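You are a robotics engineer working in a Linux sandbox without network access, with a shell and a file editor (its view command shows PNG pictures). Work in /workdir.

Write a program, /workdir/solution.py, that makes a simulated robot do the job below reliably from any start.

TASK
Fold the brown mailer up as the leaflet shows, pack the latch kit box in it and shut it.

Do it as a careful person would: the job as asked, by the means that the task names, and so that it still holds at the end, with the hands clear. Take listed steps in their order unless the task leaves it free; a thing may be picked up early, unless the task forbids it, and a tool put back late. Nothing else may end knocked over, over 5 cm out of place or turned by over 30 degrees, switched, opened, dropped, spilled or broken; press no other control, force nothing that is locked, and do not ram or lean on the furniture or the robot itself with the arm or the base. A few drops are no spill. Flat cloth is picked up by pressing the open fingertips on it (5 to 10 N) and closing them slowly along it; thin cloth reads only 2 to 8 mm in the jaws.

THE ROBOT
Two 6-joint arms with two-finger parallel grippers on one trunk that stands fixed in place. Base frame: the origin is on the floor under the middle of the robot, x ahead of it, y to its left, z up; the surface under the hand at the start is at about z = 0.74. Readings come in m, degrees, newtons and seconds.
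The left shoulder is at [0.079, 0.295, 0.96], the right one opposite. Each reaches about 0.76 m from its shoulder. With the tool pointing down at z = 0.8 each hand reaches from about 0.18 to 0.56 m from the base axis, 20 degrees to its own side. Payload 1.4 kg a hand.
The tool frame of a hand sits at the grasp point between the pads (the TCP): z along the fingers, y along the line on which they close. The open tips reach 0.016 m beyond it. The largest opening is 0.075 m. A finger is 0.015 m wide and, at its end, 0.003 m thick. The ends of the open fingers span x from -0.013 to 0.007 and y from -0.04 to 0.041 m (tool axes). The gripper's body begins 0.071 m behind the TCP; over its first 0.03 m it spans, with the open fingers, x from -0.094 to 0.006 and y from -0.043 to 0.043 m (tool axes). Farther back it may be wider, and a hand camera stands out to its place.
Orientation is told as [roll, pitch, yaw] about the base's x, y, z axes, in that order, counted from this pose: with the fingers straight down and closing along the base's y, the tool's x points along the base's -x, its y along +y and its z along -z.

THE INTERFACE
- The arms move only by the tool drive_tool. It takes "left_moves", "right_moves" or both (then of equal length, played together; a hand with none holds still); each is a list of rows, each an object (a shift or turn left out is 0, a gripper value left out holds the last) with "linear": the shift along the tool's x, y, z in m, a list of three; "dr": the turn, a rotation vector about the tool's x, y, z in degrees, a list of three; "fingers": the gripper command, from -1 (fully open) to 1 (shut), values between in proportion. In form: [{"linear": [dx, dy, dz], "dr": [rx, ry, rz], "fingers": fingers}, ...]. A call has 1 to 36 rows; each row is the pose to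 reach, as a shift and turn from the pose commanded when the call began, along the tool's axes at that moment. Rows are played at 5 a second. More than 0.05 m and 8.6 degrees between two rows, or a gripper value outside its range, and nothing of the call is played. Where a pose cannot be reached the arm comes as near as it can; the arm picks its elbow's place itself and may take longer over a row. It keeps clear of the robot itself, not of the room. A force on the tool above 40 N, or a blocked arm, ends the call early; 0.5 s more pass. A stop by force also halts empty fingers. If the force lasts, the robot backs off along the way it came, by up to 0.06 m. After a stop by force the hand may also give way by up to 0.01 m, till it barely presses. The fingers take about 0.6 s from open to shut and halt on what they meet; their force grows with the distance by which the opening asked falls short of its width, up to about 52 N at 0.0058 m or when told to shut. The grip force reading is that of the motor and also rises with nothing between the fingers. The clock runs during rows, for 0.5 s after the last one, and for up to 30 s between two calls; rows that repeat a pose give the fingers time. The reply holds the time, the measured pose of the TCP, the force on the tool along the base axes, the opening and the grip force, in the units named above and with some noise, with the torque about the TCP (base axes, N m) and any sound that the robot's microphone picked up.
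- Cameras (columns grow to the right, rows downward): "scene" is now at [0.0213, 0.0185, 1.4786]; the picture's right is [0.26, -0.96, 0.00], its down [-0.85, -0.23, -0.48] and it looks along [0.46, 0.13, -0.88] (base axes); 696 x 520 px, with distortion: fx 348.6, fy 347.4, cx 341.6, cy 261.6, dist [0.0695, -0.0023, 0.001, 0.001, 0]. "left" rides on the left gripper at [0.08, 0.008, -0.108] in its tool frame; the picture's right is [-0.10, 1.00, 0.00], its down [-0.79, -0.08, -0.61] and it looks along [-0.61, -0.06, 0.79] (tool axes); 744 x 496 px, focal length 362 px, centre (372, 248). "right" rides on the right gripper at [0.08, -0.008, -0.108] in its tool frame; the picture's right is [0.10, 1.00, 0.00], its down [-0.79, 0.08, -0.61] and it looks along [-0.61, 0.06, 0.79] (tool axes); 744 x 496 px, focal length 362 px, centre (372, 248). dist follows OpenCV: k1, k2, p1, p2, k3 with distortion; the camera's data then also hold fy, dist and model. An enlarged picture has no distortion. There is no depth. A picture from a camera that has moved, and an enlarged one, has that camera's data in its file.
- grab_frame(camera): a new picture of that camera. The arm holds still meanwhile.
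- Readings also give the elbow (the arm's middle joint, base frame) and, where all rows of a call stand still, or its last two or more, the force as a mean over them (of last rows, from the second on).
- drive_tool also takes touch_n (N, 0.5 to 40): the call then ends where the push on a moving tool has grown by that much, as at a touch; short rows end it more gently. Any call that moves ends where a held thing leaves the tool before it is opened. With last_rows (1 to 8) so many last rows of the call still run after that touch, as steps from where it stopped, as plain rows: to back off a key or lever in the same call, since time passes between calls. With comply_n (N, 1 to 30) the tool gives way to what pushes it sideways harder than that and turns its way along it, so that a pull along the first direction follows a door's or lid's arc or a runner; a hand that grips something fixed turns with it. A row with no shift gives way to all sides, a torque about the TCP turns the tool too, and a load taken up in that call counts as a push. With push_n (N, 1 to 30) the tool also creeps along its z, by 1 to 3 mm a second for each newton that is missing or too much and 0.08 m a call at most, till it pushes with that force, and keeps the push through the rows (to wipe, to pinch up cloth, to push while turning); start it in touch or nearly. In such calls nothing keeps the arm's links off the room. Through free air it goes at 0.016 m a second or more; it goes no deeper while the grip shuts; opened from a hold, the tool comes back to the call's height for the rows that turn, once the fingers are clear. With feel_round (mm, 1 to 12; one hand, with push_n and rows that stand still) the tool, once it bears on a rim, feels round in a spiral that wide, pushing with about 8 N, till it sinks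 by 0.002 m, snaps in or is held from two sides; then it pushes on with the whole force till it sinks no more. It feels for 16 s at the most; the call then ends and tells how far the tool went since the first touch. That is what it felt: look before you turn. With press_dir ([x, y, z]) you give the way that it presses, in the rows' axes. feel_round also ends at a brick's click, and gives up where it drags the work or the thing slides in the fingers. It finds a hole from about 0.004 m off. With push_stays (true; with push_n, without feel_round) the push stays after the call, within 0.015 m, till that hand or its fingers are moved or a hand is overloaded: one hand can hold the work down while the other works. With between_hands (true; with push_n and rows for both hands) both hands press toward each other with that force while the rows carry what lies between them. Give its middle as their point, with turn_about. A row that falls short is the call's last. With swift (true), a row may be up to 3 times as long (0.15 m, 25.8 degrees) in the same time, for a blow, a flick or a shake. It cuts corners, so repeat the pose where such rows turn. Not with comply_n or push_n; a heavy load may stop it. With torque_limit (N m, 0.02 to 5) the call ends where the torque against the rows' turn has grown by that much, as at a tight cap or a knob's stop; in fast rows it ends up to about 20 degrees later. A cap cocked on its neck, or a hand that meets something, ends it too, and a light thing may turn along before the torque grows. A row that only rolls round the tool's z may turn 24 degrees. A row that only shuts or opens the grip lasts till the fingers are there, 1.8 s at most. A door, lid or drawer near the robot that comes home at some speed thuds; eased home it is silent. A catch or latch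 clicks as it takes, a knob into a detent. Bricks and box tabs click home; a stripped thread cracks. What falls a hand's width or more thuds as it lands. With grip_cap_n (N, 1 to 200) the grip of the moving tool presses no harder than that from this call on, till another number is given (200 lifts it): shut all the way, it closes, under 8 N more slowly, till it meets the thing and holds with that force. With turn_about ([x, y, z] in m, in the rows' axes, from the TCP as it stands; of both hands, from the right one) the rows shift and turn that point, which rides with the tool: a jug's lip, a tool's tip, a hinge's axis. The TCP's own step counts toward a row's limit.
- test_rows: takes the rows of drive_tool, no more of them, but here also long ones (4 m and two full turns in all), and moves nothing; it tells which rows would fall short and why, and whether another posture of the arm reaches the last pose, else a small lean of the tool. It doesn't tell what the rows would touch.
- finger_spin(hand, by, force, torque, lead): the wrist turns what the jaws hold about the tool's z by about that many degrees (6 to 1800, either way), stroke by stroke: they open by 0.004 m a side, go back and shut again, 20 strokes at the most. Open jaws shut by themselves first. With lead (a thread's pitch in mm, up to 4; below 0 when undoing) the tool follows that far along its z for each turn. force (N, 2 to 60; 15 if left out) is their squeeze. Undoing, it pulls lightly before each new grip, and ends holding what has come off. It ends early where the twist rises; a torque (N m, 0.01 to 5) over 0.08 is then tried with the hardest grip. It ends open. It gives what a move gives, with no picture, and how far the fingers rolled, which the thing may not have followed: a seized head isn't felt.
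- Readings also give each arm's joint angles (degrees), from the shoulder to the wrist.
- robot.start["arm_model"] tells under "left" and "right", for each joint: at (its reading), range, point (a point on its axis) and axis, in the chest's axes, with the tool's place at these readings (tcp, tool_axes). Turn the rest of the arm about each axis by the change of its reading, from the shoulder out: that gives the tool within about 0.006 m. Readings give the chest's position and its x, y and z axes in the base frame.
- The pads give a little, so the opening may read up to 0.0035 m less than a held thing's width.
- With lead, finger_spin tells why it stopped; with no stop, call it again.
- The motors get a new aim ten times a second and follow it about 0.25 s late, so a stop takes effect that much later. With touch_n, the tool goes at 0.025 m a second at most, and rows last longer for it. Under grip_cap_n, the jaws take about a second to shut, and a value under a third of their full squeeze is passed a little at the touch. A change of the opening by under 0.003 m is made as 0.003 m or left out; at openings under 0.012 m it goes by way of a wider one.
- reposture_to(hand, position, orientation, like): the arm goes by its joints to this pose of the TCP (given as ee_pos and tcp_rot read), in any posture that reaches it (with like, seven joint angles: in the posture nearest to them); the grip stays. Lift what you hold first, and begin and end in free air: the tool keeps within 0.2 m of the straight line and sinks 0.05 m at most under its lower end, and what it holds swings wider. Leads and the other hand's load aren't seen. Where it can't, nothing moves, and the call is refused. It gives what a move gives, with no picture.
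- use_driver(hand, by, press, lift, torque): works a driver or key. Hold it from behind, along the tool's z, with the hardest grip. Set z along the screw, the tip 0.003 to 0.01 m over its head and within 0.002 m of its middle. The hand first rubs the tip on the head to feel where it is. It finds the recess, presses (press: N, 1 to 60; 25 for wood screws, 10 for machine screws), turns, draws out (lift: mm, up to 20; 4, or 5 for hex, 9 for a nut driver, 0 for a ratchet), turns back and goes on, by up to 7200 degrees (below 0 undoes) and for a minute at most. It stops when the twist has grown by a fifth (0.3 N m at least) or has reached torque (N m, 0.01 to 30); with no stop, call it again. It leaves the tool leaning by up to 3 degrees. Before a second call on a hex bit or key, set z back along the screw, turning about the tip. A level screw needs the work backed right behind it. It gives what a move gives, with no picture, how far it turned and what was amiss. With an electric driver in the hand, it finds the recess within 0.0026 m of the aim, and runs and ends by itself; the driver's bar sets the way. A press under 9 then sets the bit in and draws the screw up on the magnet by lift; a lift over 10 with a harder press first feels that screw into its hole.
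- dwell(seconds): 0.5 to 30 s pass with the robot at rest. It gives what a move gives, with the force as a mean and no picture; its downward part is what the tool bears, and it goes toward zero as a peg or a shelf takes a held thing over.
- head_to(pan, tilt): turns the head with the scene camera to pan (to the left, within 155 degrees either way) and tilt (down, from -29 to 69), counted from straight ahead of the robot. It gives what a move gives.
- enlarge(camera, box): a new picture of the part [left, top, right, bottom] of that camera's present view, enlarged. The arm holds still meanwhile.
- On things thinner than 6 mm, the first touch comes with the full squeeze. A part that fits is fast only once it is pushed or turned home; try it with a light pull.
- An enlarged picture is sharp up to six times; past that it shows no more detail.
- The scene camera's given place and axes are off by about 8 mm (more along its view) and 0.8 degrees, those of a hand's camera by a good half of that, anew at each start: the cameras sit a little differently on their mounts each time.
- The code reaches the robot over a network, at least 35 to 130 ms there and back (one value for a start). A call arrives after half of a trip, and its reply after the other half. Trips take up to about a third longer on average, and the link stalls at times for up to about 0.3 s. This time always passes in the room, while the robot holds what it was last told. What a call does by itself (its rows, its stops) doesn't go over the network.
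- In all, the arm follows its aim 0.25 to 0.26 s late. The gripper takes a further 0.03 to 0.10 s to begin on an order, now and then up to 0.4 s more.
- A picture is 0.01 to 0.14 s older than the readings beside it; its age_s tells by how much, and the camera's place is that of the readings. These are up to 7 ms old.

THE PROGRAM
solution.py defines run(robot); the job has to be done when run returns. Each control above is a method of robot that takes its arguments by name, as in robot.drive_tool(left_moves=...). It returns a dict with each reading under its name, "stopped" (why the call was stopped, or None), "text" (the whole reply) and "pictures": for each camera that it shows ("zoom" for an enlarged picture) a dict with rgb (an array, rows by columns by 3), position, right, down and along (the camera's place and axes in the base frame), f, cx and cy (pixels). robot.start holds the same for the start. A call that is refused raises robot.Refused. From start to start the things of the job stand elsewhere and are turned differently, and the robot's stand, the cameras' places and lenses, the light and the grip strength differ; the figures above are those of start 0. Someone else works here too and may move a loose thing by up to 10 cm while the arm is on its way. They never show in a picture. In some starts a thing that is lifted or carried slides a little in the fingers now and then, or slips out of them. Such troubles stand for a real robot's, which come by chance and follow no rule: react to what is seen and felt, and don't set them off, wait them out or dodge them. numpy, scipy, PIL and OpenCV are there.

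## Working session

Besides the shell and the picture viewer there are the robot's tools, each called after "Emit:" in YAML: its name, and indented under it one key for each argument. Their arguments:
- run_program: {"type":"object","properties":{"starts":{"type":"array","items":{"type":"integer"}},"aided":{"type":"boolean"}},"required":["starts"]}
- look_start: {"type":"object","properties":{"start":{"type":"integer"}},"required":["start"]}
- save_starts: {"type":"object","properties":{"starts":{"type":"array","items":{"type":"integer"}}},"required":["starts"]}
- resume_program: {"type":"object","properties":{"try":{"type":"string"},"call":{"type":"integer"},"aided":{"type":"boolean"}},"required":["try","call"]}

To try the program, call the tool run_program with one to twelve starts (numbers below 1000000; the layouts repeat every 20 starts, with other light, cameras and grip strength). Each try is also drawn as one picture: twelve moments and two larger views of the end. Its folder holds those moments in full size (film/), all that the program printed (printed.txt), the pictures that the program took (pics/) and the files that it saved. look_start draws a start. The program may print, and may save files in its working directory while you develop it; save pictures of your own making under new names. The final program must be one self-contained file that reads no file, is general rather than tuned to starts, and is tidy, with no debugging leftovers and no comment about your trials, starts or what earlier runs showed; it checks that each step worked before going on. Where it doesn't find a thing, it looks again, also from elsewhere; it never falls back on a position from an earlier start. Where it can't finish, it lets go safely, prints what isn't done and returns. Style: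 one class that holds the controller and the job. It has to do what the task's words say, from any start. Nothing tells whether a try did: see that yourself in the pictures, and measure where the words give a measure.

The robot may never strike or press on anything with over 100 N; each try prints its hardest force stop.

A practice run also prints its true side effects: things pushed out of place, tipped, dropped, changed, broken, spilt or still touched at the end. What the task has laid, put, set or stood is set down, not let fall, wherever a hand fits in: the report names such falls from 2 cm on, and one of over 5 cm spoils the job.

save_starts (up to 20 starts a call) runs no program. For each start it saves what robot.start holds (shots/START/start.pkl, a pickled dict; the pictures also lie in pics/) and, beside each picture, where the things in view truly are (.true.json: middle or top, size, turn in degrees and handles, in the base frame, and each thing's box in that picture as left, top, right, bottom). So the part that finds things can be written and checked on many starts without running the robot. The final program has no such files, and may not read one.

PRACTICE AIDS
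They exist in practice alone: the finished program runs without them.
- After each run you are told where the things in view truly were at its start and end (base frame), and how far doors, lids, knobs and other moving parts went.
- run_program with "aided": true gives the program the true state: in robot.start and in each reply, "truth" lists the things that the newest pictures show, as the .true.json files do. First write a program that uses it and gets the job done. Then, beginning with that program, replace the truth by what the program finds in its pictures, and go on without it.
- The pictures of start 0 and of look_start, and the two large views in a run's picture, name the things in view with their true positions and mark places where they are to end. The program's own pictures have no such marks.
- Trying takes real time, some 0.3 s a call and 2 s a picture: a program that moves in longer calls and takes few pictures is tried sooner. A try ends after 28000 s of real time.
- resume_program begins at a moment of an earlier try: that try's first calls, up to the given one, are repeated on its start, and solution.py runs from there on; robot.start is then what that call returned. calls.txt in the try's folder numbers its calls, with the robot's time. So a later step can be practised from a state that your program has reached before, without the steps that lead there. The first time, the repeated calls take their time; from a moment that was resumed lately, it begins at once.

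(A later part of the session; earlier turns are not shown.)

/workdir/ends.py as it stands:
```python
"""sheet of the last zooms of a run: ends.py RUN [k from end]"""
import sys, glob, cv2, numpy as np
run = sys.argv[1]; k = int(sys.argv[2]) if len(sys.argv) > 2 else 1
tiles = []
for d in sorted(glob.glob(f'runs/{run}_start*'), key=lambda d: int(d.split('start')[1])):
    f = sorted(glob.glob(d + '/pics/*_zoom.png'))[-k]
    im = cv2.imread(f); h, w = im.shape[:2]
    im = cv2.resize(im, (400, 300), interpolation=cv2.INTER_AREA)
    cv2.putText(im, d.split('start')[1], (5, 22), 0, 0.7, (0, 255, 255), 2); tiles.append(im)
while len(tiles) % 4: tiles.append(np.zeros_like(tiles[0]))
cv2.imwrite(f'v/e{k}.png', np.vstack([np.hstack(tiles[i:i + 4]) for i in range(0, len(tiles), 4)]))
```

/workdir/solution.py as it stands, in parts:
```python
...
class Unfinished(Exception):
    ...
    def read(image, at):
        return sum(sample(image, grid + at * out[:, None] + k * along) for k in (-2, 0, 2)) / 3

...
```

View /workdir/v/a.png

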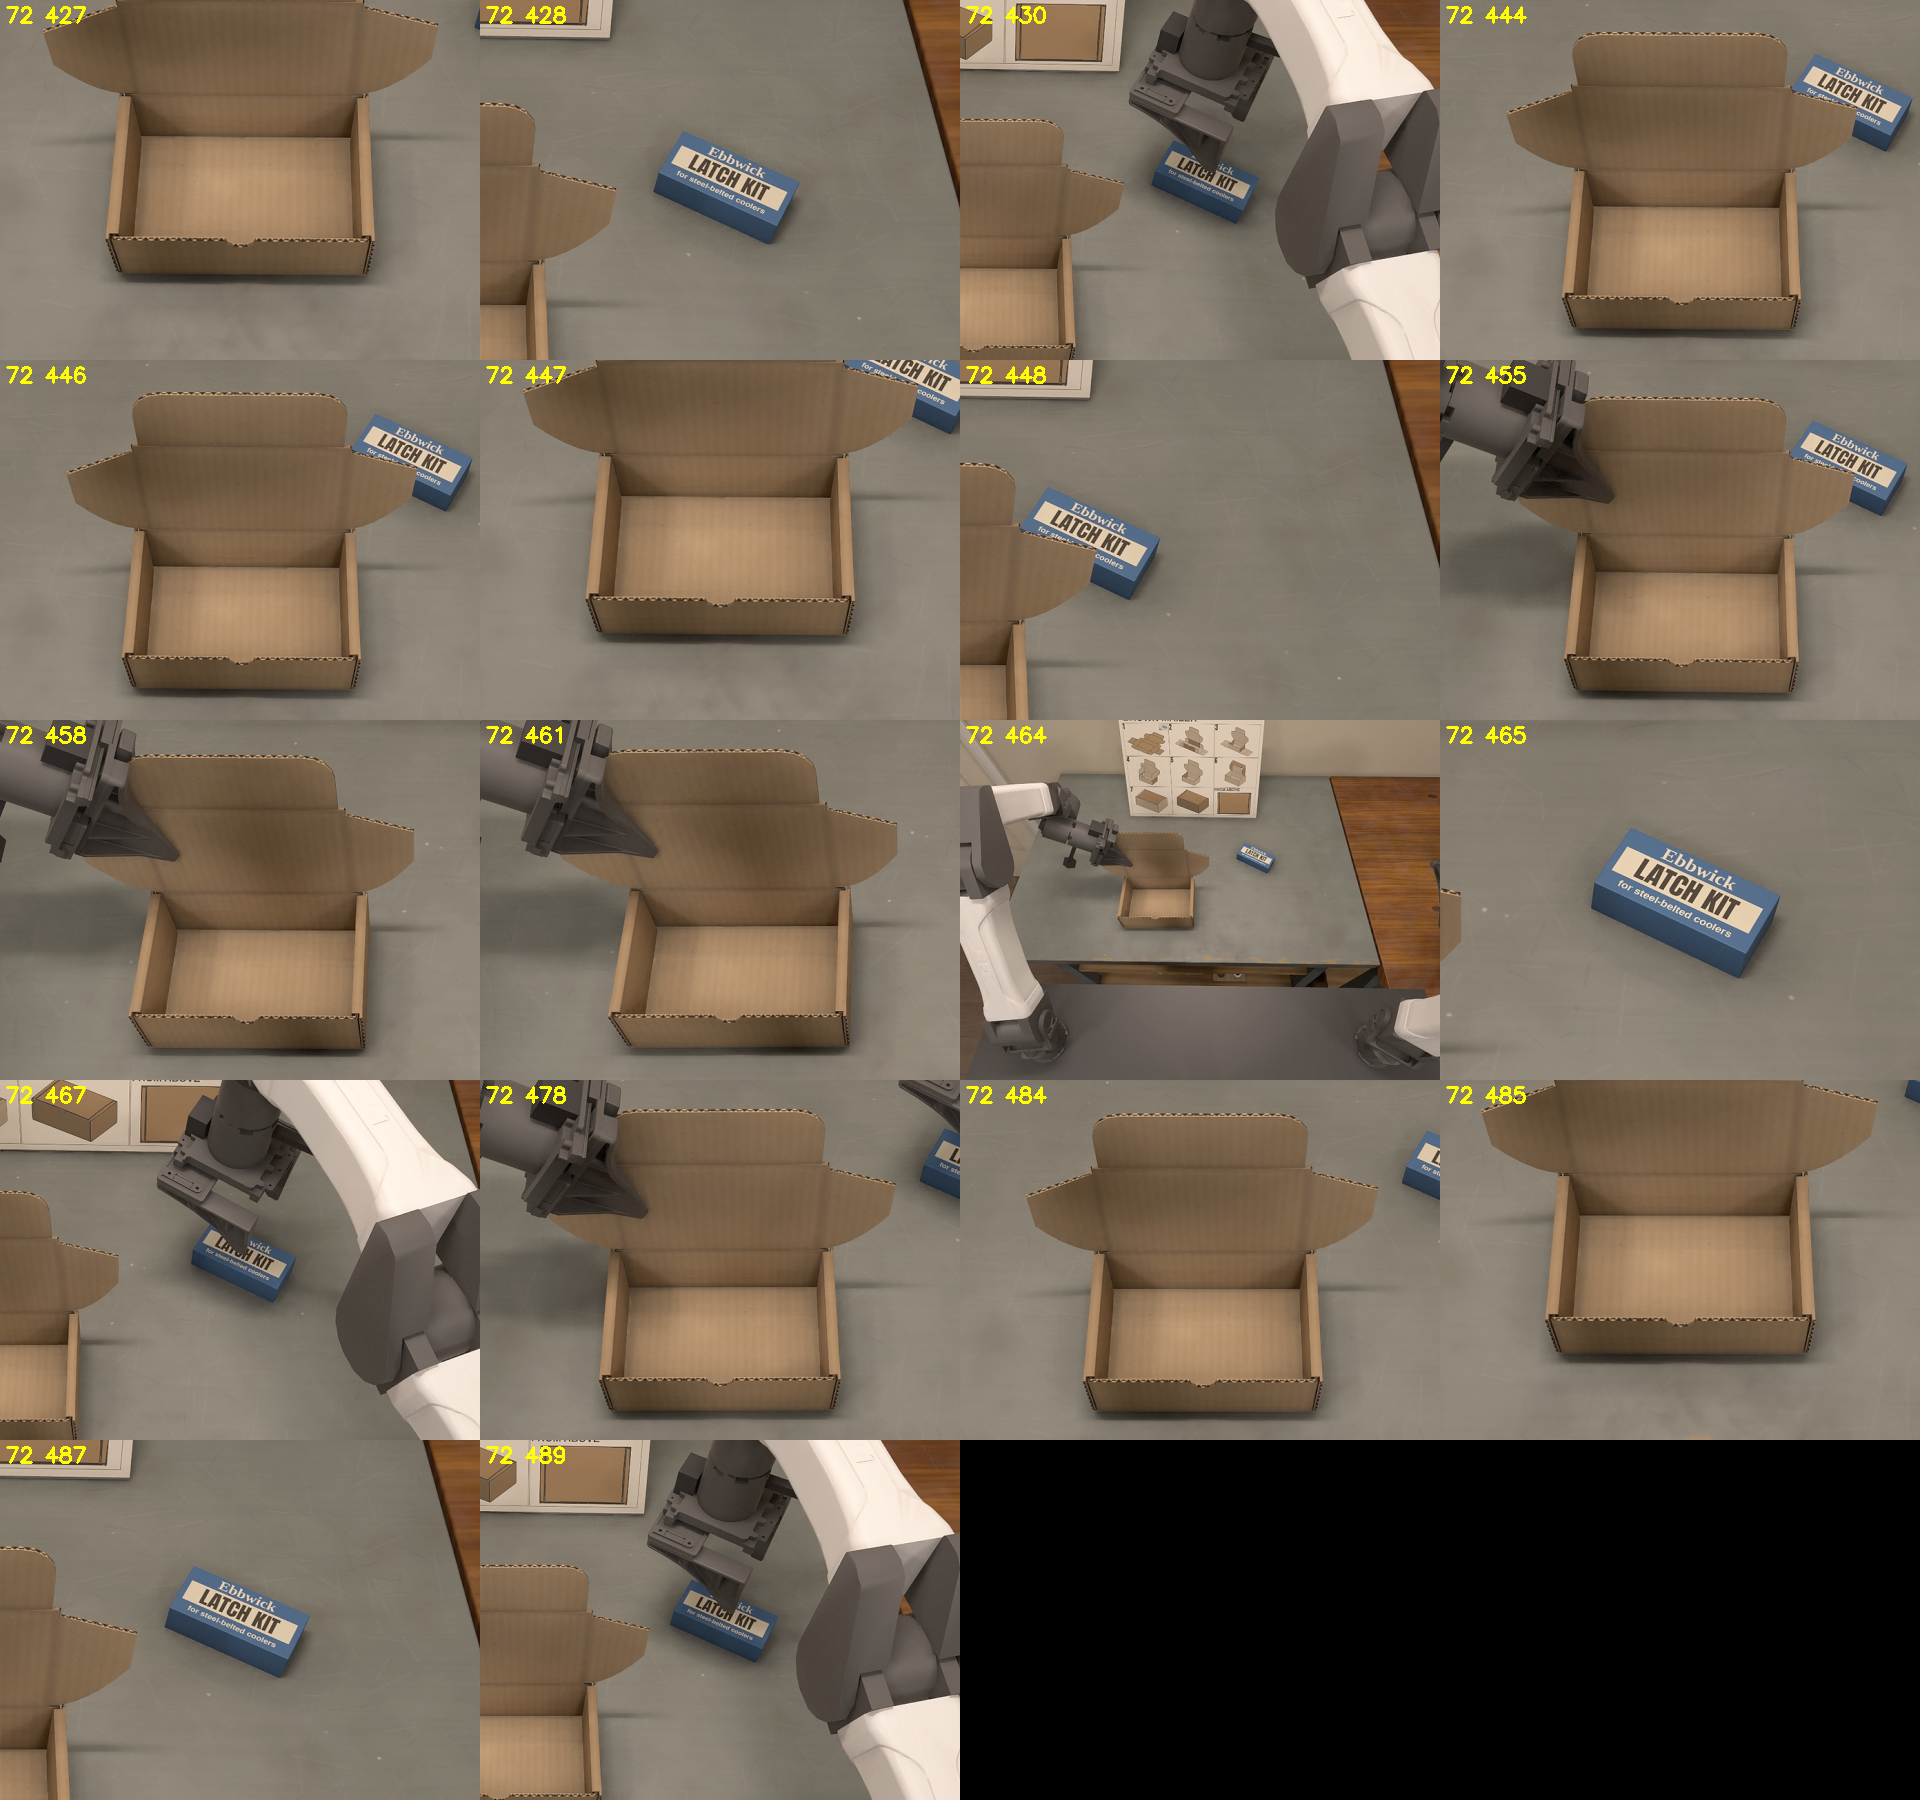

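```bash
cd /workdir; cmp solution.py runs/096_start72/solution.py && echo same; python3 -m pyflakes solution.py 2>&1 | head; python3 - <<'E'
import ast
t=ast.parse(open('/workdir/solution.py').read())
for f in ast.walk(t):
    if isinstance(f,ast.FunctionDef):
        st={n.id for n in ast.walk(f) if isinstance(n,ast.Name) and isinstance(n.ctx,ast.Store)}
        ld={n.id for n in ast.walk(f) if isinstance(n,ast.Name) and isinstance(n.ctx,ast.Load)}
        args={a.arg for a in f.args.args}
        u=(st|args)-ld-{'_','self'}
        if u: print(f.name,u)
print([n.name for n in t.body if isinstance(n,ast.ClassDef)])
E
grep -n "#" solution.py | cut -c1-130; grep -n -i "start [0-9]\|trial\|debug\|truth\|TODO" solution.py
```

```text
same
python3.13: No module named pyflakes
survey {'values'}
['Setback', 'Unfinished', 'MailerJob']
28:# Frames (x, y, yaw) at which the arms work best: for the flat blank, for folding the small flaps,
29:# for rolling the side walls in, for shutting the lid, for the mailer out of the right hand's way,
30:# and for the kit box while it waits.
38:# The corners of the bench, the right hand's resting place, and the head's poses (pan, tilt).
43:# The arm: its six joints among the seven readings, the fingertips in the tool frame, and how far
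44:# friction keeps each joint behind its command.
49:# How far plans keep from the joints' limits; the elbow stays well bent.
52:# What lies between the motors and the links: give under weight (rad per N m) and play (rad).
56:# An arm's own errors, as mean and spread: six joint zeros, the shift and the tilt of its foot,
57:# the fingers' place across the tool, and the turn of the hand camera.
61:# The right half of the flat blank's outline.
73:# The panels of the right half: the panel each hangs on, and its crease's place and direction.
81:# Their outlines, counterclockwise; None is the floor.
96:# For each small flap: where the fingertip pushes it, how the hand leans at first and at last
97:# (see `leaning`), and the push.
103:# Rolling a side wall in: the inner wall's slope; the creases outer and top; the fingertip's
104:# distance from the inner crease; how the hand leans; its opening; the push.
112:# The kit box's way into the mailer: round the front of the open wing, and high enough to clear
113:# the wall even if it has slid down in the jaws.
116:# Tucking the lid in: the tuck flap's slope; the lid's crease; the front fingertip's distance from
117:# the flap's crease; the hand's roll; the rear fingertip's gap to the lid; the push along v and w.
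125:# A step of the job: an action with its details, the angles to which it should bend some creases,
126:# the least angle that they must keep, and the clicks that must be heard.
138:# ---- Vectors and the arm ----
267:# ---- Goals and frames ----
333:# ---- Pictures of the flat blank and of the kit box ----
529:# ---- Pictures of the mailer as it is folded ----
765:# ---- Holds and courses ----
816:    # ---- Moving ----
1001:    # ---- Looking ----
1128:    # ---- The kit box ----
1204:    # ---- Placing the mailer ----
1223:        # The finger that has farther to go presses harder, or the card would stay behind it.
1246:    # ---- Holding ----
1317:    # ---- Folding ----
1453:        # A lid that is held high up yields more, so its wing is pushed farther.
1477:        # A wing that leans forward would catch the rising flap, so the lid leans back if it can.
1537:    # ---- Packing and shutting ----
1671:    # ---- The job ----
1703:        # What both arms seem to be off by is the scene camera's doing.
```

Emit:
run_program:
  starts: [78,79,80,81,82,83,84,85]

```text
start 78: the program ran to its end; ended at 943 s after 473 calls; force stops 0; side effects: none; picture: runs/097_start78/film.png
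truly, at the start (base frame, m): brown mailer middle [0.341, 0.207, 0.741], turned -84.0 degrees; latch kit box middle [0.469, -0.128, 0.754], turned 17.0 degrees; brown mailer inside top [0.345, 0.207, 0.743], turned -84.0 degrees; brown mailer left outer wall middle [0.329, 0.331, 0.741], turned to -0.0 degrees (shut 90.0, open 0.0); brown mailer left wall top middle [0.325, 0.366, 0.741], turned to 0.0 degrees (shut 90.0, open 0.0); brown mailer left back ear middle [0.418, 0.331, 0.741], turned to 0.0 degrees (shut 90.0, open 0.0); brown mailer left inner wall middle [0.321, 0.4, 0.741], turned to 0.0 degrees (shut 90.0, open 0.0); brown mailer left front ear middle [0.241, 0.313, 0.741], turned to -0.0 degrees (shut 90.0, open 0.0); brown mailer back wall middle [0.432, 0.216, 0.741], turned to -0.0 degrees (shut 90.0, open 0.0); brown mailer front wall middle [0.252, 0.197, 0.741], turned to 0.0 degrees (shut 90.0, open 0.0); brown mailer left lid wing middle [0.51, 0.33, 0.741], turned to 0.0 degrees (shut 90.0, open 0.0); brown mailer lid middle [0.52, 0.225, 0.741], turned to -0.0 degrees (shut 90.0, open 0.0); brown mailer right outer wall middle [0.354, 0.082, 0.741], turned to -0.0 degrees (shut 90.0, open 0.0); brown mailer right back ear middle [0.442, 0.1, 0.741], turned to 0.0 degrees (shut 90.0, open 0.0); brown mailer right front ear middle [0.265, 0.082, 0.741], turned to -0.0 degrees (shut 90.0, open 0.0); brown mailer right wall top middle [0.358, 0.048, 0.741], turned to 0.0 degrees (shut 90.0, open 0.0)
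truly, at the end (base frame, m): brown mailer middle [0.413, -0.004, 0.741], turned -91.0 degrees; brown mailer inside top [0.417, -0.004, 0.743], turned -91.0 degrees; ice chest middle [0.467, -0.73, 0.828], turned -90.0 degrees; brown mailer right wall top middle [0.411, -0.094, 0.805], turned to 89.2 degrees (shut 90.0, open 0.0); brown mailer right front ear middle [0.378, -0.094, 0.772], turned to 89.5 degrees (shut 90.0, open 0.0); brown mailer left wall top middle [0.414, 0.086, 0.805], turned to 89.0 degrees (shut 90.0, open 0.0); brown mailer left front ear middle [0.381, 0.087, 0.772], turned to 89.5 degrees (shut 90.0, open 0.0); brown mailer right outer wall middle [0.411, -0.098, 0.773], turned to 89.6 degrees (shut 90.0, open 0.0); brown mailer right inner wall middle [0.411, -0.09, 0.774], turned to 90.2 degrees (shut 90.0, open 0.0); brown mailer right lid wing middle [0.412, -0.086, 0.779], turned to 89.1 degrees (shut 90.0, open 0.0); brown mailer left outer wall middle [0.414, 0.089, 0.773], turned to 89.6 degrees (shut 90.0, open 0.0); brown mailer left inner wall middle [0.414, 0.082, 0.774], turned to 90.3 degrees (shut 90.0, open 0.0); brown mailer left lid wing middle [0.415, 0.076, 0.779], turned to 94.0 degrees (shut 90.0, open 0.0); brown mailer right back ear middle [0.443, -0.095, 0.771], turned to 89.5 degrees (shut 90.0, open 0.0)
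truly, parts that move: brown mailer left outer wall turns from 90 (shut) to 0 (open) degrees: -0 at the start, -0.3 to 90.8 on the way, 89.6 at the end; brown mailer left wall top turns from 90 (shut) to 0 (open) degrees: 0 at the start, 0 to 90.3 on the way, 89 at the end; brown mailer left back ear turns from 90 (shut) to 0 (open) degrees: 0 at the start, -5.1 to 140.2 on the way, 89.5 at the end; brown mailer left inner wall turns from 90 (shut) to 0 (open) degrees: 0 at the start, -0.1 to 106.4 on the way, 90.3 at the end; brown mailer left front ear turns from 90 (shut) to 0 (open) degrees: -0 at the start, -14 to 140.8 on the way, 89.5 at the end; brown mailer back wall turns from 90 (shut) to 0 (open) degrees: -0 at the start, -0.2 to 107.9 on the way, 90.8 at the end; brown mailer front wall turns from 90 (shut) to 0 (open) degrees: 0 at the start, 0 to 141.6 on the way, 89.4 at the end; brown mailer left lid wing turns from 90 (shut) to 0 (open) degrees: 0 at the start, 0 to 157.2 on the way, 94 at the end
The mailer is folded, packed and shut.

start 79: the program ran to its end; ended at 942 s after 470 calls; force stops 0; side effects: none; picture: runs/097_start79/film.png
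truly, at the start (base frame, m): brown mailer middle [0.359, 0.239, 0.741], turned -71.0 degrees; latch kit box middle [0.369, -0.062, 0.754], turned 115.0 degrees; brown mailer inside top [0.363, 0.24, 0.743], turned -71.0 degrees; brown mailer left front ear middle [0.237, 0.32, 0.741], turned to -0.0 degrees (shut 90.0, open 0.0); brown mailer front wall middle [0.273, 0.21, 0.741], turned to 0.0 degrees (shut 90.0, open 0.0); brown mailer left outer wall middle [0.319, 0.357, 0.741], turned to -0.0 degrees (shut 90.0, open 0.0); brown mailer left wall top middle [0.308, 0.39, 0.741], turned to 0.0 degrees (shut 90.0, open 0.0); brown mailer left inner wall middle [0.297, 0.422, 0.741], turned to 0.0 degrees (shut 90.0, open 0.0); brown mailer left back ear middle [0.406, 0.377, 0.741], turned to 0.0 degrees (shut 90.0, open 0.0); brown mailer back wall middle [0.445, 0.268, 0.741], turned to -0.0 degrees (shut 90.0, open 0.0); brown mailer right front ear middle [0.312, 0.1, 0.741], turned to -0.0 degrees (shut 90.0, open 0.0); brown mailer right outer wall middle [0.399, 0.12, 0.741], turned to -0.0 degrees (shut 90.0, open 0.0); brown mailer right wall top middle [0.41, 0.087, 0.741], turned to 0.0 degrees (shut 90.0, open 0.0); brown mailer right back ear middle [0.481, 0.157, 0.741], turned to 0.0 degrees (shut 90.0, open 0.0); brown mailer left lid wing middle [0.496, 0.396, 0.741], turned to 0.0 degrees (shut 90.0, open 0.0); brown mailer lid middle [0.529, 0.296, 0.741], turned to -0.0 degrees (shut 90.0, open 0.0)
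truly, at the end (base frame, m): brown mailer middle [0.419, -0.008, 0.741], turned -93.0 degrees; brown mailer inside top [0.423, -0.008, 0.743], turned -93.0 degrees; ice chest middle [0.467, -0.68, 0.828], turned -90.0 degrees; brown mailer right wall top middle [0.415, -0.098, 0.805], turned to 88.1 degrees (shut 90.0, open 0.0); brown mailer right front ear middle [0.382, -0.097, 0.772], turned to 89.5 degrees (shut 90.0, open 0.0); brown mailer left wall top middle [0.423, 0.082, 0.804], turned to 90.4 degrees (shut 90.0, open 0.0); brown mailer left front ear middle [0.39, 0.083, 0.772], turned to 89.5 degrees (shut 90.0, open 0.0); brown mailer right outer wall middle [0.415, -0.102, 0.773], turned to 89.6 degrees (shut 90.0, open 0.0); brown mailer right inner wall middle [0.415, -0.095, 0.774], turned to 91.2 degrees (shut 90.0, open 0.0); brown mailer left outer wall middle [0.423, 0.085, 0.773], turned to 89.6 degrees (shut 90.0, open 0.0); brown mailer right lid wing middle [0.416, -0.09, 0.779], turned to 89.7 degrees (shut 90.0, open 0.0); brown mailer left inner wall middle [0.423, 0.078, 0.773], turned to 88.9 degrees (shut 90.0, open 0.0); brown mailer left lid wing middle [0.424, 0.074, 0.779], turned to 89.1 degrees (shut 90.0, open 0.0); brown mailer right back ear middle [0.447, -0.1, 0.771], turned to 89.5 degrees (shut 90.0, open 0.0)
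truly, parts that move: brown mailer left front ear turns from 90 (shut) to 0 (open) degrees: -0 at the start, -17 to 152.2 on the way, 89.5 at the end; brown mailer front wall turns from 90 (shut) to 0 (open) degrees: 0 at the start, 0 to 142.6 on the way, 89.4 at the end; brown mailer left outer wall turns from 90 (shut) to 0 (open) degrees: -0 at the start, -0.7 to 90.8 on the way, 89.6 at the end; brown mailer left wall top turns from 90 (shut) to 0 (open) degrees: 0 at the start, 0 to 91.9 on the way, 90.4 at the end; brown mailer left inner wall turns from 90 (shut) to 0 (open) degrees: 0 at the start, -0.2 to 109.8 on the way, 88.9 at the end; brown mailer left back ear turns from 90 (shut) to 0 (open) degrees: 0 at the start, -5.5 to 141.3 on the way, 89.5 at the end; brown mailer back wall turns from 90 (shut) to 0 (open) degrees: -0 at the start, -0.2 to 110.3 on the way, 90.8 at the end; brown mailer right front ear turns from 90 (shut) to 0 (open) degrees: -0 at the start, -17 to 139.4 on the way, 89.5 at the end
The mailer is folded, packed and shut.

start 80: the program ran to its end; ended at 926 s after 459 calls; force stops 0; side effects: none; picture: runs/097_start80/film.png
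truly, at the start (base frame, m): brown mailer middle [0.375, 0.164, 0.741], turned -127.0 degrees; latch kit box middle [0.454, -0.119, 0.754], turned -2.0 degrees; brown mailer inside top [0.379, 0.162, 0.743], turned -127.0 degrees; brown mailer front wall middle [0.303, 0.218, 0.741], turned to 0.0 degrees (shut 90.0, open 0.0); brown mailer right front ear middle [0.234, 0.124, 0.741], turned to -0.0 degrees (shut 90.0, open 0.0); brown mailer right outer wall middle [0.301, 0.064, 0.741], turned to -0.0 degrees (shut 90.0, open 0.0); brown mailer right wall top middle [0.28, 0.036, 0.741], turned to 0.0 degrees (shut 90.0, open 0.0); brown mailer left front ear middle [0.373, 0.311, 0.741], turned to -0.0 degrees (shut 90.0, open 0.0); brown mailer right inner wall middle [0.259, 0.008, 0.741], turned to 0.0 degrees (shut 90.0, open 0.0); brown mailer back wall middle [0.448, 0.11, 0.741], turned to -0.0 degrees (shut 90.0, open 0.0); brown mailer right back ear middle [0.378, 0.018, 0.741], turned to 0.0 degrees (shut 90.0, open 0.0); brown mailer left outer wall middle [0.45, 0.264, 0.741], turned to -0.0 degrees (shut 90.0, open 0.0); brown mailer left wall top middle [0.471, 0.292, 0.741], turned to 0.0 degrees (shut 90.0, open 0.0); brown mailer left back ear middle [0.516, 0.204, 0.741], turned to 0.0 degrees (shut 90.0, open 0.0); ice chest middle [0.517, -0.73, 0.828], turned -90.0 degrees; brown mailer left inner wall middle [0.491, 0.32, 0.741], turned to 0.0 degrees (shut 90.0, open 0.0)
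truly, at the end (base frame, m): brown mailer middle [0.417, -0.001, 0.741], turned -89.0 degrees; brown mailer inside top [0.421, -0.001, 0.743], turned -89.0 degrees; ice chest middle [0.517, -0.73, 0.828], turned -90.0 degrees; brown mailer right wall top middle [0.418, -0.091, 0.805], turned to 90.2 degrees (shut 90.0, open 0.0); brown mailer right front ear middle [0.385, -0.091, 0.772], turned to 89.5 degrees (shut 90.0, open 0.0); brown mailer left wall top middle [0.417, 0.089, 0.805], turned to 89.7 degrees (shut 90.0, open 0.0); brown mailer left front ear middle [0.384, 0.089, 0.772], turned to 89.5 degrees (shut 90.0, open 0.0); brown mailer right outer wall middle [0.418, -0.095, 0.773], turned to 89.6 degrees (shut 90.0, open 0.0); brown mailer left outer wall middle [0.417, 0.093, 0.773], turned to 89.6 degrees (shut 90.0, open 0.0); brown mailer right inner wall middle [0.418, -0.087, 0.773], turned to 89.2 degrees (shut 90.0, open 0.0); brown mailer right lid wing middle [0.419, -0.083, 0.779], turned to 89.1 degrees (shut 90.0, open 0.0); brown mailer left inner wall middle [0.417, 0.085, 0.774], turned to 89.6 degrees (shut 90.0, open 0.0); brown mailer left lid wing middle [0.418, 0.08, 0.779], turned to 92.0 degrees (shut 90.0, open 0.0); brown mailer right back ear middle [0.451, -0.091, 0.771], turned to 89.5 degrees (shut 90.0, open 0.0); brown mailer left back ear middle [0.449, 0.089, 0.771], turned to 89.5 degrees (shut 90.0, open 0.0)
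truly, parts that move: brown mailer front wall turns from 90 (shut) to 0 (open) degrees: 0 at the start, 0 to 142.2 on the way, 89.3 at the end; brown mailer right front ear turns from 90 (shut) to 0 (open) degrees: -0 at the start, -16 to 144.5 on the way, 89.5 at the end; brown mailer right outer wall turns from 90 (shut) to 0 (open) degrees: -0 at the start, -0.1 to 90.4 on the way, 89.6 at the end; brown mailer right wall top turns from 90 (shut) to 0 (open) degrees: 0 at the start, -0.9 to 98.3 on the way, 90.2 at the end; brown mailer left front ear turns from 90 (shut) to 0 (open) degrees: -0 at the start, -16 to 141.4 on the way, 89.5 at the end; brown mailer right inner wall turns from 90 (shut) to 0 (open) degrees: 0 at the start, 0 to 108.9 on the way, 89.2 at the end; brown mailer back wall turns from 90 (shut) to 0 (open) degrees: -0 at the start, -0.1 to 108.3 on the way, 90.9 at the end; brown mailer right back ear turns from 90 (shut) to 0 (open) degrees: 0 at the start, -4.5 to 150.9 on the way, 89.5 at the end
The mailer is folded, packed and shut.

start 81: the program ran to its end; ended at 944 s after 470 calls; force stops 0; side effects: none; picture: runs/097_start81/film.png
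truly, at the start (base frame, m): brown mailer middle [0.339, 0.136, 0.741], turned -118.0 degrees; latch kit box middle [0.332, -0.182, 0.754], turned 139.0 degrees; brown mailer inside top [0.343, 0.134, 0.743], turned -118.0 degrees; brown mailer front wall middle [0.26, 0.179, 0.741], turned to 0.0 degrees (shut 90.0, open 0.0); brown mailer right inner wall middle [0.247, -0.035, 0.741], turned to 0.0 degrees (shut 90.0, open 0.0); brown mailer right back ear middle [0.363, -0.008, 0.741], turned to 0.0 degrees (shut 90.0, open 0.0); brown mailer right wall top middle [0.263, -0.005, 0.741], turned to 0.0 degrees (shut 90.0, open 0.0); brown mailer left front ear middle [0.316, 0.281, 0.741], turned to -0.0 degrees (shut 90.0, open 0.0); brown mailer right outer wall middle [0.28, 0.026, 0.741], turned to -0.0 degrees (shut 90.0, open 0.0); brown mailer right front ear middle [0.206, 0.076, 0.741], turned to -0.0 degrees (shut 90.0, open 0.0); brown mailer right lid wing middle [0.448, -0.042, 0.741], turned to 0.0 degrees (shut 90.0, open 0.0); brown mailer left outer wall middle [0.398, 0.246, 0.741], turned to -0.0 degrees (shut 90.0, open 0.0); brown mailer back wall middle [0.419, 0.093, 0.741], turned to -0.0 degrees (shut 90.0, open 0.0); brown mailer left wall top middle [0.415, 0.277, 0.741], turned to 0.0 degrees (shut 90.0, open 0.0); brown mailer left back ear middle [0.473, 0.196, 0.741], turned to 0.0 degrees (shut 90.0, open 0.0); brown mailer left inner wall middle [0.431, 0.307, 0.741], turned to 0.0 degrees (shut 90.0, open 0.0)
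truly, at the end (base frame, m): brown mailer middle [0.406, -0.002, 0.741], turned -91.0 degrees; brown mailer inside top [0.41, -0.002, 0.743], turned -91.0 degrees; brown mailer right wall top middle [0.404, -0.092, 0.805], turned to 89.9 degrees (shut 90.0, open 0.0); brown mailer left wall top middle [0.408, 0.088, 0.805], turned to 87.1 degrees (shut 90.0, open 0.0); brown mailer right front ear middle [0.371, -0.091, 0.772], turned to 89.5 degrees (shut 90.0, open 0.0); brown mailer left front ear middle [0.375, 0.089, 0.772], turned to 89.5 degrees (shut 90.0, open 0.0); brown mailer right outer wall middle [0.404, -0.095, 0.773], turned to 89.6 degrees (shut 90.0, open 0.0); brown mailer left outer wall middle [0.408, 0.092, 0.773], turned to 89.6 degrees (shut 90.0, open 0.0); brown mailer right inner wall middle [0.404, -0.088, 0.774], turned to 89.4 degrees (shut 90.0, open 0.0); brown mailer right lid wing middle [0.405, -0.084, 0.779], turned to 89.1 degrees (shut 90.0, open 0.0); brown mailer left inner wall middle [0.408, 0.085, 0.774], turned to 92.2 degrees (shut 90.0, open 0.0); brown mailer left lid wing middle [0.408, 0.081, 0.779], turned to 89.1 degrees (shut 90.0, open 0.0); brown mailer right back ear middle [0.436, -0.093, 0.771], turned to 89.5 degrees (shut 90.0, open 0.0)
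truly, parts that move: brown mailer front wall turns from 90 (shut) to 0 (open) degrees: 0 at the start, 0 to 141.8 on the way, 89.4 at the end; brown mailer right inner wall turns from 90 (shut) to 0 (open) degrees: 0 at the start, 0 to 109.3 on the way, 89.4 at the end; brown mailer right back ear turns from 90 (shut) to 0 (open) degrees: 0 at the start, -5.4 to 144.9 on the way, 89.5 at the end; brown mailer right wall top turns from 90 (shut) to 0 (open) degrees: 0 at the start, -0.9 to 99 on the way, 89.9 at the end; brown mailer left front ear turns from 90 (shut) to 0 (open) degrees: -0 at the start, -14.3 to 143.3 on the way, 89.5 at the end; brown mailer right outer wall turns from 90 (shut) to 0 (open) degrees: -0 at the start, -0 to 90.4 on the way, 89.6 at the end; brown mailer right front ear turns from 90 (shut) to 0 (open) degrees: -0 at the start, -14.3 to 142.7 on the way, 89.5 at the end; brown mailer right lid wing turns from 90 (shut) to 0 (open) degrees: 0 at the start, -1.3 to 147.2 on the way, 89.1 at the end
The mailer is folded, packed and shut.

start 82: the program ran to its end; ended at 1025 s after 519 calls; force stops 0; side effects: none; picture: runs/097_start82/film.png
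truly, at the start (base frame, m): brown mailer middle [0.313, 0.126, 0.741], turned -106.0 degrees; latch kit box middle [0.363, -0.219, 0.754], turned -92.0 degrees; brown mailer inside top [0.317, 0.125, 0.743], turned -106.0 degrees; brown mailer left outer wall middle [0.348, 0.246, 0.741], turned to -0.0 degrees (shut 90.0, open 0.0); brown mailer left wall top middle [0.358, 0.279, 0.741], turned to 0.0 degrees (shut 90.0, open 0.0); brown mailer left back ear middle [0.431, 0.212, 0.741], turned to 0.0 degrees (shut 90.0, open 0.0); brown mailer left front ear middle [0.26, 0.262, 0.741], turned to -0.0 degrees (shut 90.0, open 0.0); brown mailer back wall middle [0.4, 0.1, 0.741], turned to -0.0 degrees (shut 90.0, open 0.0); brown mailer left inner wall middle [0.367, 0.312, 0.741], turned to 0.0 degrees (shut 90.0, open 0.0); brown mailer front wall middle [0.226, 0.151, 0.741], turned to 0.0 degrees (shut 90.0, open 0.0); brown mailer left lid wing middle [0.515, 0.176, 0.741], turned to 0.0 degrees (shut 90.0, open 0.0); brown mailer lid middle [0.485, 0.076, 0.741], turned to -0.0 degrees (shut 90.0, open 0.0); brown mailer right outer wall middle [0.278, 0.006, 0.741], turned to -0.0 degrees (shut 90.0, open 0.0); brown mailer right back ear middle [0.366, -0.011, 0.741], turned to 0.0 degrees (shut 90.0, open 0.0); brown mailer right front ear middle [0.195, 0.039, 0.741], turned to -0.0 degrees (shut 90.0, open 0.0); brown mailer right wall top middle [0.268, -0.028, 0.741], turned to 0.0 degrees (shut 90.0, open 0.0)
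truly, at the end (base frame, m): brown mailer middle [0.406, 0.008, 0.741], turned -90.0 degrees; brown mailer inside top [0.41, 0.008, 0.743], turned -90.0 degrees; brown mailer left wall top middle [0.406, 0.099, 0.805], turned to 88.8 degrees (shut 90.0, open 0.0); brown mailer left front ear middle [0.373, 0.098, 0.772], turned to 89.5 degrees (shut 90.0, open 0.0); brown mailer left outer wall middle [0.406, 0.102, 0.773], turned to 89.6 degrees (shut 90.0, open 0.0); brown mailer right wall top middle [0.407, -0.082, 0.804], turned to 90.8 degrees (shut 90.0, open 0.0); brown mailer right front ear middle [0.374, -0.082, 0.772], turned to 89.5 degrees (shut 90.0, open 0.0); brown mailer left inner wall middle [0.406, 0.095, 0.774], turned to 90.5 degrees (shut 90.0, open 0.0); brown mailer left lid wing middle [0.407, 0.089, 0.779], turned to 93.7 degrees (shut 90.0, open 0.0); brown mailer right outer wall middle [0.407, -0.085, 0.773], turned to 89.6 degrees (shut 90.0, open 0.0); brown mailer left back ear middle [0.438, 0.099, 0.771], turned to 89.5 degrees (shut 90.0, open 0.0); brown mailer right inner wall middle [0.407, -0.078, 0.773], turned to 88.6 degrees (shut 90.0, open 0.0); brown mailer right lid wing middle [0.408, -0.074, 0.779], turned to 89.1 degrees (shut 90.0, open 0.0)
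truly, parts that move: brown mailer left outer wall turns from 90 (shut) to 0 (open) degrees: -0 at the start, -0.3 to 90.7 on the way, 89.6 at the end; brown mailer left wall top turns from 90 (shut) to 0 (open) degrees: 0 at the start, 0 to 93.8 on the way, 88.8 at the end; brown mailer left back ear turns from 90 (shut) to 0 (open) degrees: 0 at the start, -5.4 to 144.1 on the way, 89.5 at the end; brown mailer left front ear turns from 90 (shut) to 0 (open) degrees: -0 at the start, -17 to 149.9 on the way, 89.5 at the end; brown mailer back wall turns from 90 (shut) to 0 (open) degrees: -0 at the start, -0.1 to 109.8 on the way, 90.8 at the end; brown mailer left inner wall turns from 90 (shut) to 0 (open) degrees: 0 at the start, 0 to 109.5 on the way, 90.5 at the end; brown mailer front wall turns from 90 (shut) to 0 (open) degrees: 0 at the start, 0 to 142.5 on the way, 89.4 at the end; brown mailer left lid wing turns from 90 (shut) to 0 (open) degrees: 0 at the start, 0 to 156.8 on the way, 93.7 at the end
An attempt to fold the right back ear in was cut short: the mailer is not as expected
The mailer is folded, packed and shut.

start 83: the program ran to its end; ended at 982 s after 506 calls; force stops 1, the hardest at 40 N; side effects: none; picture: runs/097_start83/film.png
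truly, at the start (base frame, m): brown mailer middle [0.416, 0.082, 0.741], turned -129.0 degrees; latch kit box middle [0.387, -0.187, 0.754], turned 91.0 degrees; brown mailer inside top [0.419, 0.079, 0.743], turned -129.0 degrees; brown mailer front wall middle [0.346, 0.139, 0.741], turned to 0.0 degrees (shut 90.0, open 0.0); brown mailer right front ear middle [0.274, 0.048, 0.741], turned to -0.0 degrees (shut 90.0, open 0.0); brown mailer right outer wall middle [0.337, -0.015, 0.741], turned to -0.0 degrees (shut 90.0, open 0.0); brown mailer right inner wall middle [0.294, -0.069, 0.741], turned to 0.0 degrees (shut 90.0, open 0.0); brown mailer right wall top middle [0.315, -0.042, 0.741], turned to 0.0 degrees (shut 90.0, open 0.0); brown mailer left front ear middle [0.421, 0.228, 0.741], turned to -0.0 degrees (shut 90.0, open 0.0); brown mailer right back ear middle [0.412, -0.065, 0.741], turned to 0.0 degrees (shut 90.0, open 0.0); brown mailer left outer wall middle [0.495, 0.179, 0.741], turned to -0.0 degrees (shut 90.0, open 0.0); brown mailer back wall middle [0.486, 0.025, 0.741], turned to -0.0 degrees (shut 90.0, open 0.0); brown mailer right lid wing middle [0.489, -0.114, 0.741], turned to 0.0 degrees (shut 90.0, open 0.0); brown mailer left wall top middle [0.517, 0.206, 0.741], turned to 0.0 degrees (shut 90.0, open 0.0); brown mailer left back ear middle [0.559, 0.116, 0.741], turned to 0.0 degrees (shut 90.0, open 0.0); brown mailer left inner wall middle [0.539, 0.232, 0.741], turned to 0.0 degrees (shut 90.0, open 0.0)
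truly, at the end (base frame, m): brown mailer middle [0.409, -0.004, 0.741], turned -91.0 degrees; brown mailer inside top [0.413, -0.004, 0.743], turned -91.0 degrees; brown mailer right wall top middle [0.408, -0.094, 0.805], turned to 89.0 degrees (shut 90.0, open 0.0); brown mailer right front ear middle [0.375, -0.093, 0.772], turned to 89.5 degrees (shut 90.0, open 0.0); brown mailer left wall top middle [0.41, 0.086, 0.805], turned to 89.2 degrees (shut 90.0, open 0.0); brown mailer left front ear middle [0.377, 0.087, 0.772], turned to 89.5 degrees (shut 90.0, open 0.0); brown mailer right outer wall middle [0.408, -0.097, 0.773], turned to 89.6 degrees (shut 90.0, open 0.0); ice chest middle [0.467, -0.78, 0.828], turned -90.0 degrees; brown mailer left outer wall middle [0.41, 0.09, 0.773], turned to 89.6 degrees (shut 90.0, open 0.0); brown mailer right inner wall middle [0.408, -0.09, 0.774], turned to 90.3 degrees (shut 90.0, open 0.0); brown mailer right lid wing middle [0.409, -0.085, 0.779], turned to 90.9 degrees (shut 90.0, open 0.0); brown mailer left inner wall middle [0.41, 0.083, 0.774], turned to 90.1 degrees (shut 90.0, open 0.0); brown mailer left lid wing middle [0.411, 0.079, 0.779], turned to 89.1 degrees (shut 90.0, open 0.0); brown mailer right back ear middle [0.44, -0.094, 0.771], turned to 89.5 degrees (shut 90.0, open 0.0)
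truly, parts that move: brown mailer front wall turns from 90 (shut) to 0 (open) degrees: 0 at the start, 0 to 143 on the way, 89.4 at the end; brown mailer right front ear turns from 90 (shut) to 0 (open) degrees: -0 at the start, -18.5 to 142.4 on the way, 89.5 at the end; brown mailer right outer wall turns from 90 (shut) to 0 (open) degrees: -0 at the start, -0.1 to 90.4 on the way, 89.6 at the end; brown mailer right inner wall turns from 90 (shut) to 0 (open) degrees: 0 at the start, 0 to 110.1 on the way, 90.3 at the end; brown mailer right wall top turns from 90 (shut) to 0 (open) degrees: 0 at the start, -0.9 to 98.9 on the way, 89 at the end; brown mailer left front ear turns from 90 (shut) to 0 (open) degrees: -0 at the start, -18.5 to 145.1 on the way, 89.5 at the end; brown mailer right back ear turns from 90 (shut) to 0 (open) degrees: 0 at the start, -5.6 to 150.8 on the way, 89.5 at the end; brown mailer left outer wall turns from 90 (shut) to 0 (open) degrees: -0 at the start, -0.5 to 90.6 on the way, 89.6 at the end
An attempt to raise the front wall was cut short: stopped in row 8 (right hand): the force on the tool passed its limit at 40 N (the readings are from after the stop); the commanded pose is now the measured one
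The mailer is folded, packed and shut.

start 84: the program ran to its end; ended at 917 s after 467 calls; force stops 1, the hardest at 40 N; side effects: none; picture: runs/097_start84/film.png
truly, at the start (base frame, m): brown mailer middle [0.409, 0.229, 0.741], turned -115.0 degrees; latch kit box middle [0.471, -0.062, 0.754], turned -18.0 degrees; brown mailer inside top [0.412, 0.228, 0.743], turned -115.0 degrees; brown mailer front wall middle [0.327, 0.267, 0.741], turned to 0.0 degrees (shut 90.0, open 0.0); brown mailer right front ear middle [0.279, 0.162, 0.741], turned to -0.0 degrees (shut 90.0, open 0.0); brown mailer right outer wall middle [0.356, 0.116, 0.741], turned to -0.0 degrees (shut 90.0, open 0.0); brown mailer left front ear middle [0.377, 0.372, 0.741], turned to -0.0 degrees (shut 90.0, open 0.0); brown mailer right wall top middle [0.341, 0.084, 0.741], turned to 0.0 degrees (shut 90.0, open 0.0); brown mailer left outer wall middle [0.461, 0.343, 0.741], turned to -0.0 degrees (shut 90.0, open 0.0); brown mailer right inner wall middle [0.327, 0.053, 0.741], turned to 0.0 degrees (shut 90.0, open 0.0); brown mailer back wall middle [0.491, 0.191, 0.741], turned to -0.0 degrees (shut 90.0, open 0.0); brown mailer right back ear middle [0.441, 0.086, 0.741], turned to 0.0 degrees (shut 90.0, open 0.0); brown mailer left wall top middle [0.476, 0.374, 0.741], turned to 0.0 degrees (shut 90.0, open 0.0); brown mailer left back ear middle [0.538, 0.297, 0.741], turned to 0.0 degrees (shut 90.0, open 0.0); brown mailer left inner wall middle [0.49, 0.406, 0.741], turned to 0.0 degrees (shut 90.0, open 0.0); brown mailer lid middle [0.572, 0.154, 0.741], turned to -0.0 degrees (shut 90.0, open 0.0)
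truly, at the end (base frame, m): brown mailer middle [0.388, 0.001, 0.741], turned -91.0 degrees; latch kit box middle [0.392, -0.001, 0.757], turned 88.0 degrees; brown mailer inside top [0.392, 0.001, 0.743], turned -91.0 degrees; brown mailer right wall top middle [0.386, -0.089, 0.805], turned to 89.0 degrees (shut 90.0, open 0.0); brown mailer left wall top middle [0.389, 0.091, 0.805], turned to 88.6 degrees (shut 90.0, open 0.0); brown mailer right front ear middle [0.353, -0.088, 0.772], turned to 89.5 degrees (shut 90.0, open 0.0); brown mailer left front ear middle [0.356, 0.092, 0.772], turned to 89.5 degrees (shut 90.0, open 0.0); brown mailer right outer wall middle [0.386, -0.092, 0.773], turned to 89.6 degrees (shut 90.0, open 0.0); brown mailer left outer wall middle [0.389, 0.095, 0.773], turned to 89.6 degrees (shut 90.0, open 0.0); brown mailer right inner wall middle [0.386, -0.085, 0.774], turned to 90.3 degrees (shut 90.0, open 0.0); ice chest middle [0.517, -0.73, 0.828], turned -90.0 degrees; brown mailer left inner wall middle [0.389, 0.088, 0.774], turned to 90.8 degrees (shut 90.0, open 0.0); brown mailer right lid wing middle [0.387, -0.081, 0.779], turned to 89.5 degrees (shut 90.0, open 0.0); brown mailer left lid wing middle [0.39, 0.084, 0.779], turned to 89.1 degrees (shut 90.0, open 0.0); brown mailer right back ear middle [0.419, -0.089, 0.771], turned to 89.5 degrees (shut 90.0, open 0.0); brown mailer left back ear middle [0.422, 0.091, 0.771], turned to 89.5 degrees (shut 90.0, open 0.0)
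truly, parts that move: brown mailer front wall turns from 90 (shut) to 0 (open) degrees: 0 at the start, 0 to 142.3 on the way, 89.4 at the end; brown mailer right front ear turns from 90 (shut) to 0 (open) degrees: -0 at the start, -16.3 to 142.6 on the way, 89.5 at the end; brown mailer right outer wall turns from 90 (shut) to 0 (open) degrees: -0 at the start, -0.1 to 90.4 on the way, 89.6 at the end; brown mailer left front ear turns from 90 (shut) to 0 (open) degrees: -0 at the start, -16.3 to 147.3 on the way, 89.5 at the end; brown mailer right wall top turns from 90 (shut) to 0 (open) degrees: 0 at the start, -1 to 98.1 on the way, 89 at the end; brown mailer left outer wall turns from 90 (shut) to 0 (open) degrees: -0 at the start, -0.3 to 90.6 on the way, 89.6 at the end; brown mailer right inner wall turns from 90 (shut) to 0 (open) degrees: 0 at the start, 0 to 109.9 on the way, 90.3 at the end; brown mailer back wall turns from 90 (shut) to 0 (open) degrees: -0 at the start, -0.2 to 108.8 on the way, 90.8 at the end
An attempt to raise the front wall was cut short: stopped in row 1 (right hand): the force on the tool passed its limit at 40 N (the readings are from after the stop); the commanded pose is now the measured one
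The mailer is folded, packed and shut.

start 85: the program ran to its end; ended at 1008 s after 510 calls; force stops 0; side effects: none; picture: runs/097_start85/film.png
truly, at the start (base frame, m): brown mailer middle [0.37, 0.253, 0.741], turned -63.0 degrees; latch kit box middle [0.516, -0.066, 0.754], turned -153.0 degrees; brown mailer inside top [0.374, 0.255, 0.743], turned -63.0 degrees; brown mailer left outer wall middle [0.314, 0.365, 0.741], turned to -0.0 degrees (shut 90.0, open 0.0); brown mailer left wall top middle [0.299, 0.396, 0.741], turned to 0.0 degrees (shut 90.0, open 0.0); brown mailer left front ear middle [0.239, 0.317, 0.741], turned to -0.0 degrees (shut 90.0, open 0.0); brown mailer left inner wall middle [0.284, 0.427, 0.741], turned to 0.0 degrees (shut 90.0, open 0.0); brown mailer left back ear middle [0.398, 0.397, 0.741], turned to 0.0 degrees (shut 90.0, open 0.0); brown mailer front wall middle [0.289, 0.213, 0.741], turned to 0.0 degrees (shut 90.0, open 0.0); brown mailer back wall middle [0.451, 0.293, 0.741], turned to -0.0 degrees (shut 90.0, open 0.0); brown mailer left lid wing middle [0.484, 0.428, 0.741], turned to 0.0 degrees (shut 90.0, open 0.0); brown mailer right front ear middle [0.342, 0.109, 0.741], turned to -0.0 degrees (shut 90.0, open 0.0); brown mailer lid middle [0.531, 0.333, 0.741], turned to -0.0 degrees (shut 90.0, open 0.0); brown mailer right outer wall middle [0.426, 0.141, 0.741], turned to -0.0 degrees (shut 90.0, open 0.0); brown mailer right back ear middle [0.502, 0.189, 0.741], turned to 0.0 degrees (shut 90.0, open 0.0); brown mailer right wall top middle [0.442, 0.11, 0.741], turned to 0.0 degrees (shut 90.0, open 0.0)
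truly, at the end (base frame, m): brown mailer middle [0.404, -0.001, 0.741], turned -91.0 degrees; latch kit box middle [0.404, -0.002, 0.757], turned -91.0 degrees; brown mailer inside top [0.408, -0.001, 0.743], turned -91.0 degrees; brown mailer right wall top middle [0.403, -0.091, 0.805], turned to 89.0 degrees (shut 90.0, open 0.0); brown mailer left wall top middle [0.404, 0.089, 0.805], turned to 88.6 degrees (shut 90.0, open 0.0); brown mailer right front ear middle [0.37, -0.091, 0.772], turned to 89.5 degrees (shut 90.0, open 0.0); brown mailer left front ear middle [0.371, 0.089, 0.772], turned to 89.5 degrees (shut 90.0, open 0.0); ice chest middle [0.517, -0.73, 0.828], turned -90.0 degrees; brown mailer right outer wall middle [0.403, -0.095, 0.773], turned to 89.6 degrees (shut 90.0, open 0.0); brown mailer left outer wall middle [0.404, 0.092, 0.773], turned to 89.6 degrees (shut 90.0, open 0.0); brown mailer right inner wall middle [0.403, -0.087, 0.774], turned to 90.4 degrees (shut 90.0, open 0.0); brown mailer right lid wing middle [0.404, -0.083, 0.779], turned to 89.1 degrees (shut 90.0, open 0.0); brown mailer left inner wall middle [0.404, 0.085, 0.774], turned to 90.7 degrees (shut 90.0, open 0.0); brown mailer left lid wing middle [0.405, 0.08, 0.779], turned to 92.1 degrees (shut 90.0, open 0.0); brown mailer right back ear middle [0.435, -0.091, 0.771], turned to 89.5 degrees (shut 90.0, open 0.0)
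truly, parts that move: brown mailer left outer wall turns from 90 (shut) to 0 (open) degrees: -0 at the start, -0.3 to 90.5 on the way, 89.6 at the end; brown mailer left wall top turns from 90 (shut) to 0 (open) degrees: 0 at the start, 0 to 97.3 on the way, 88.6 at the end; brown mailer left front ear turns from 90 (shut) to 0 (open) degrees: -0 at the start, -19.6 to 143.6 on the way, 89.5 at the end; brown mailer left inner wall turns from 90 (shut) to 0 (open) degrees: 0 at the start, -0.1 to 108.3 on the way, 90.7 at the end; brown mailer left back ear turns from 90 (shut) to 0 (open) degrees: 0 at the start, -5.3 to 143.4 on the way, 89.5 at the end; brown mailer front wall turns from 90 (shut) to 0 (open) degrees: 0 at the start, 0 to 143.4 on the way, 89.4 at the end; brown mailer back wall turns from 90 (shut) to 0 (open) degrees: -0 at the start, -0.2 to 109.3 on the way, 90.8 at the end; brown mailer left lid wing turns from 90 (shut) to 0 (open) degrees: 0 at the start, 0 to 154.1 on the way, 92.1 at the end
An attempt to roll the left side wall in was cut short: a pose was out of reach
The mailer is folded, packed and shut.
```

```bash
cd /workdir; python3 ends.py 097 1; python3 ends.py 097 2; python3 -c "
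import cv2,numpy as np
cv2.imwrite('v/e.png',np.vstack([cv2.imread('v/e1.png'),cv2.imread('v/e2.png')]))"; cmp solution.py runs/097_start85/solution.py && echo same; grep -n "reposture" runs/097_start8[25]/calls.txt; ls runs/097_start82/pics/*zoom.png | xargs -n1 basename | cut -c1-3 | tr '\n' ' '
```

```text
same
runs/097_start82/calls.txt:231:231 411.1 s reposture_to
runs/097_start82/calls.txt:237:237 420.9 s reposture_to
runs/097_start85/calls.txt:325:325 611.7 s reposture_to
runs/097_start85/calls.txt:332:332 622.5 s reposture_to
004 005 060 061 062 064 077 078 086 089 090 142 146 155 165 175 184 206 210 222 232 248 256 259 262 277 285 288 303 319 329 344 360 363 402 412 442 445 451 452 453 455 460 468 469 476 491 506 507 518 521 537 538 542 553 574 
```

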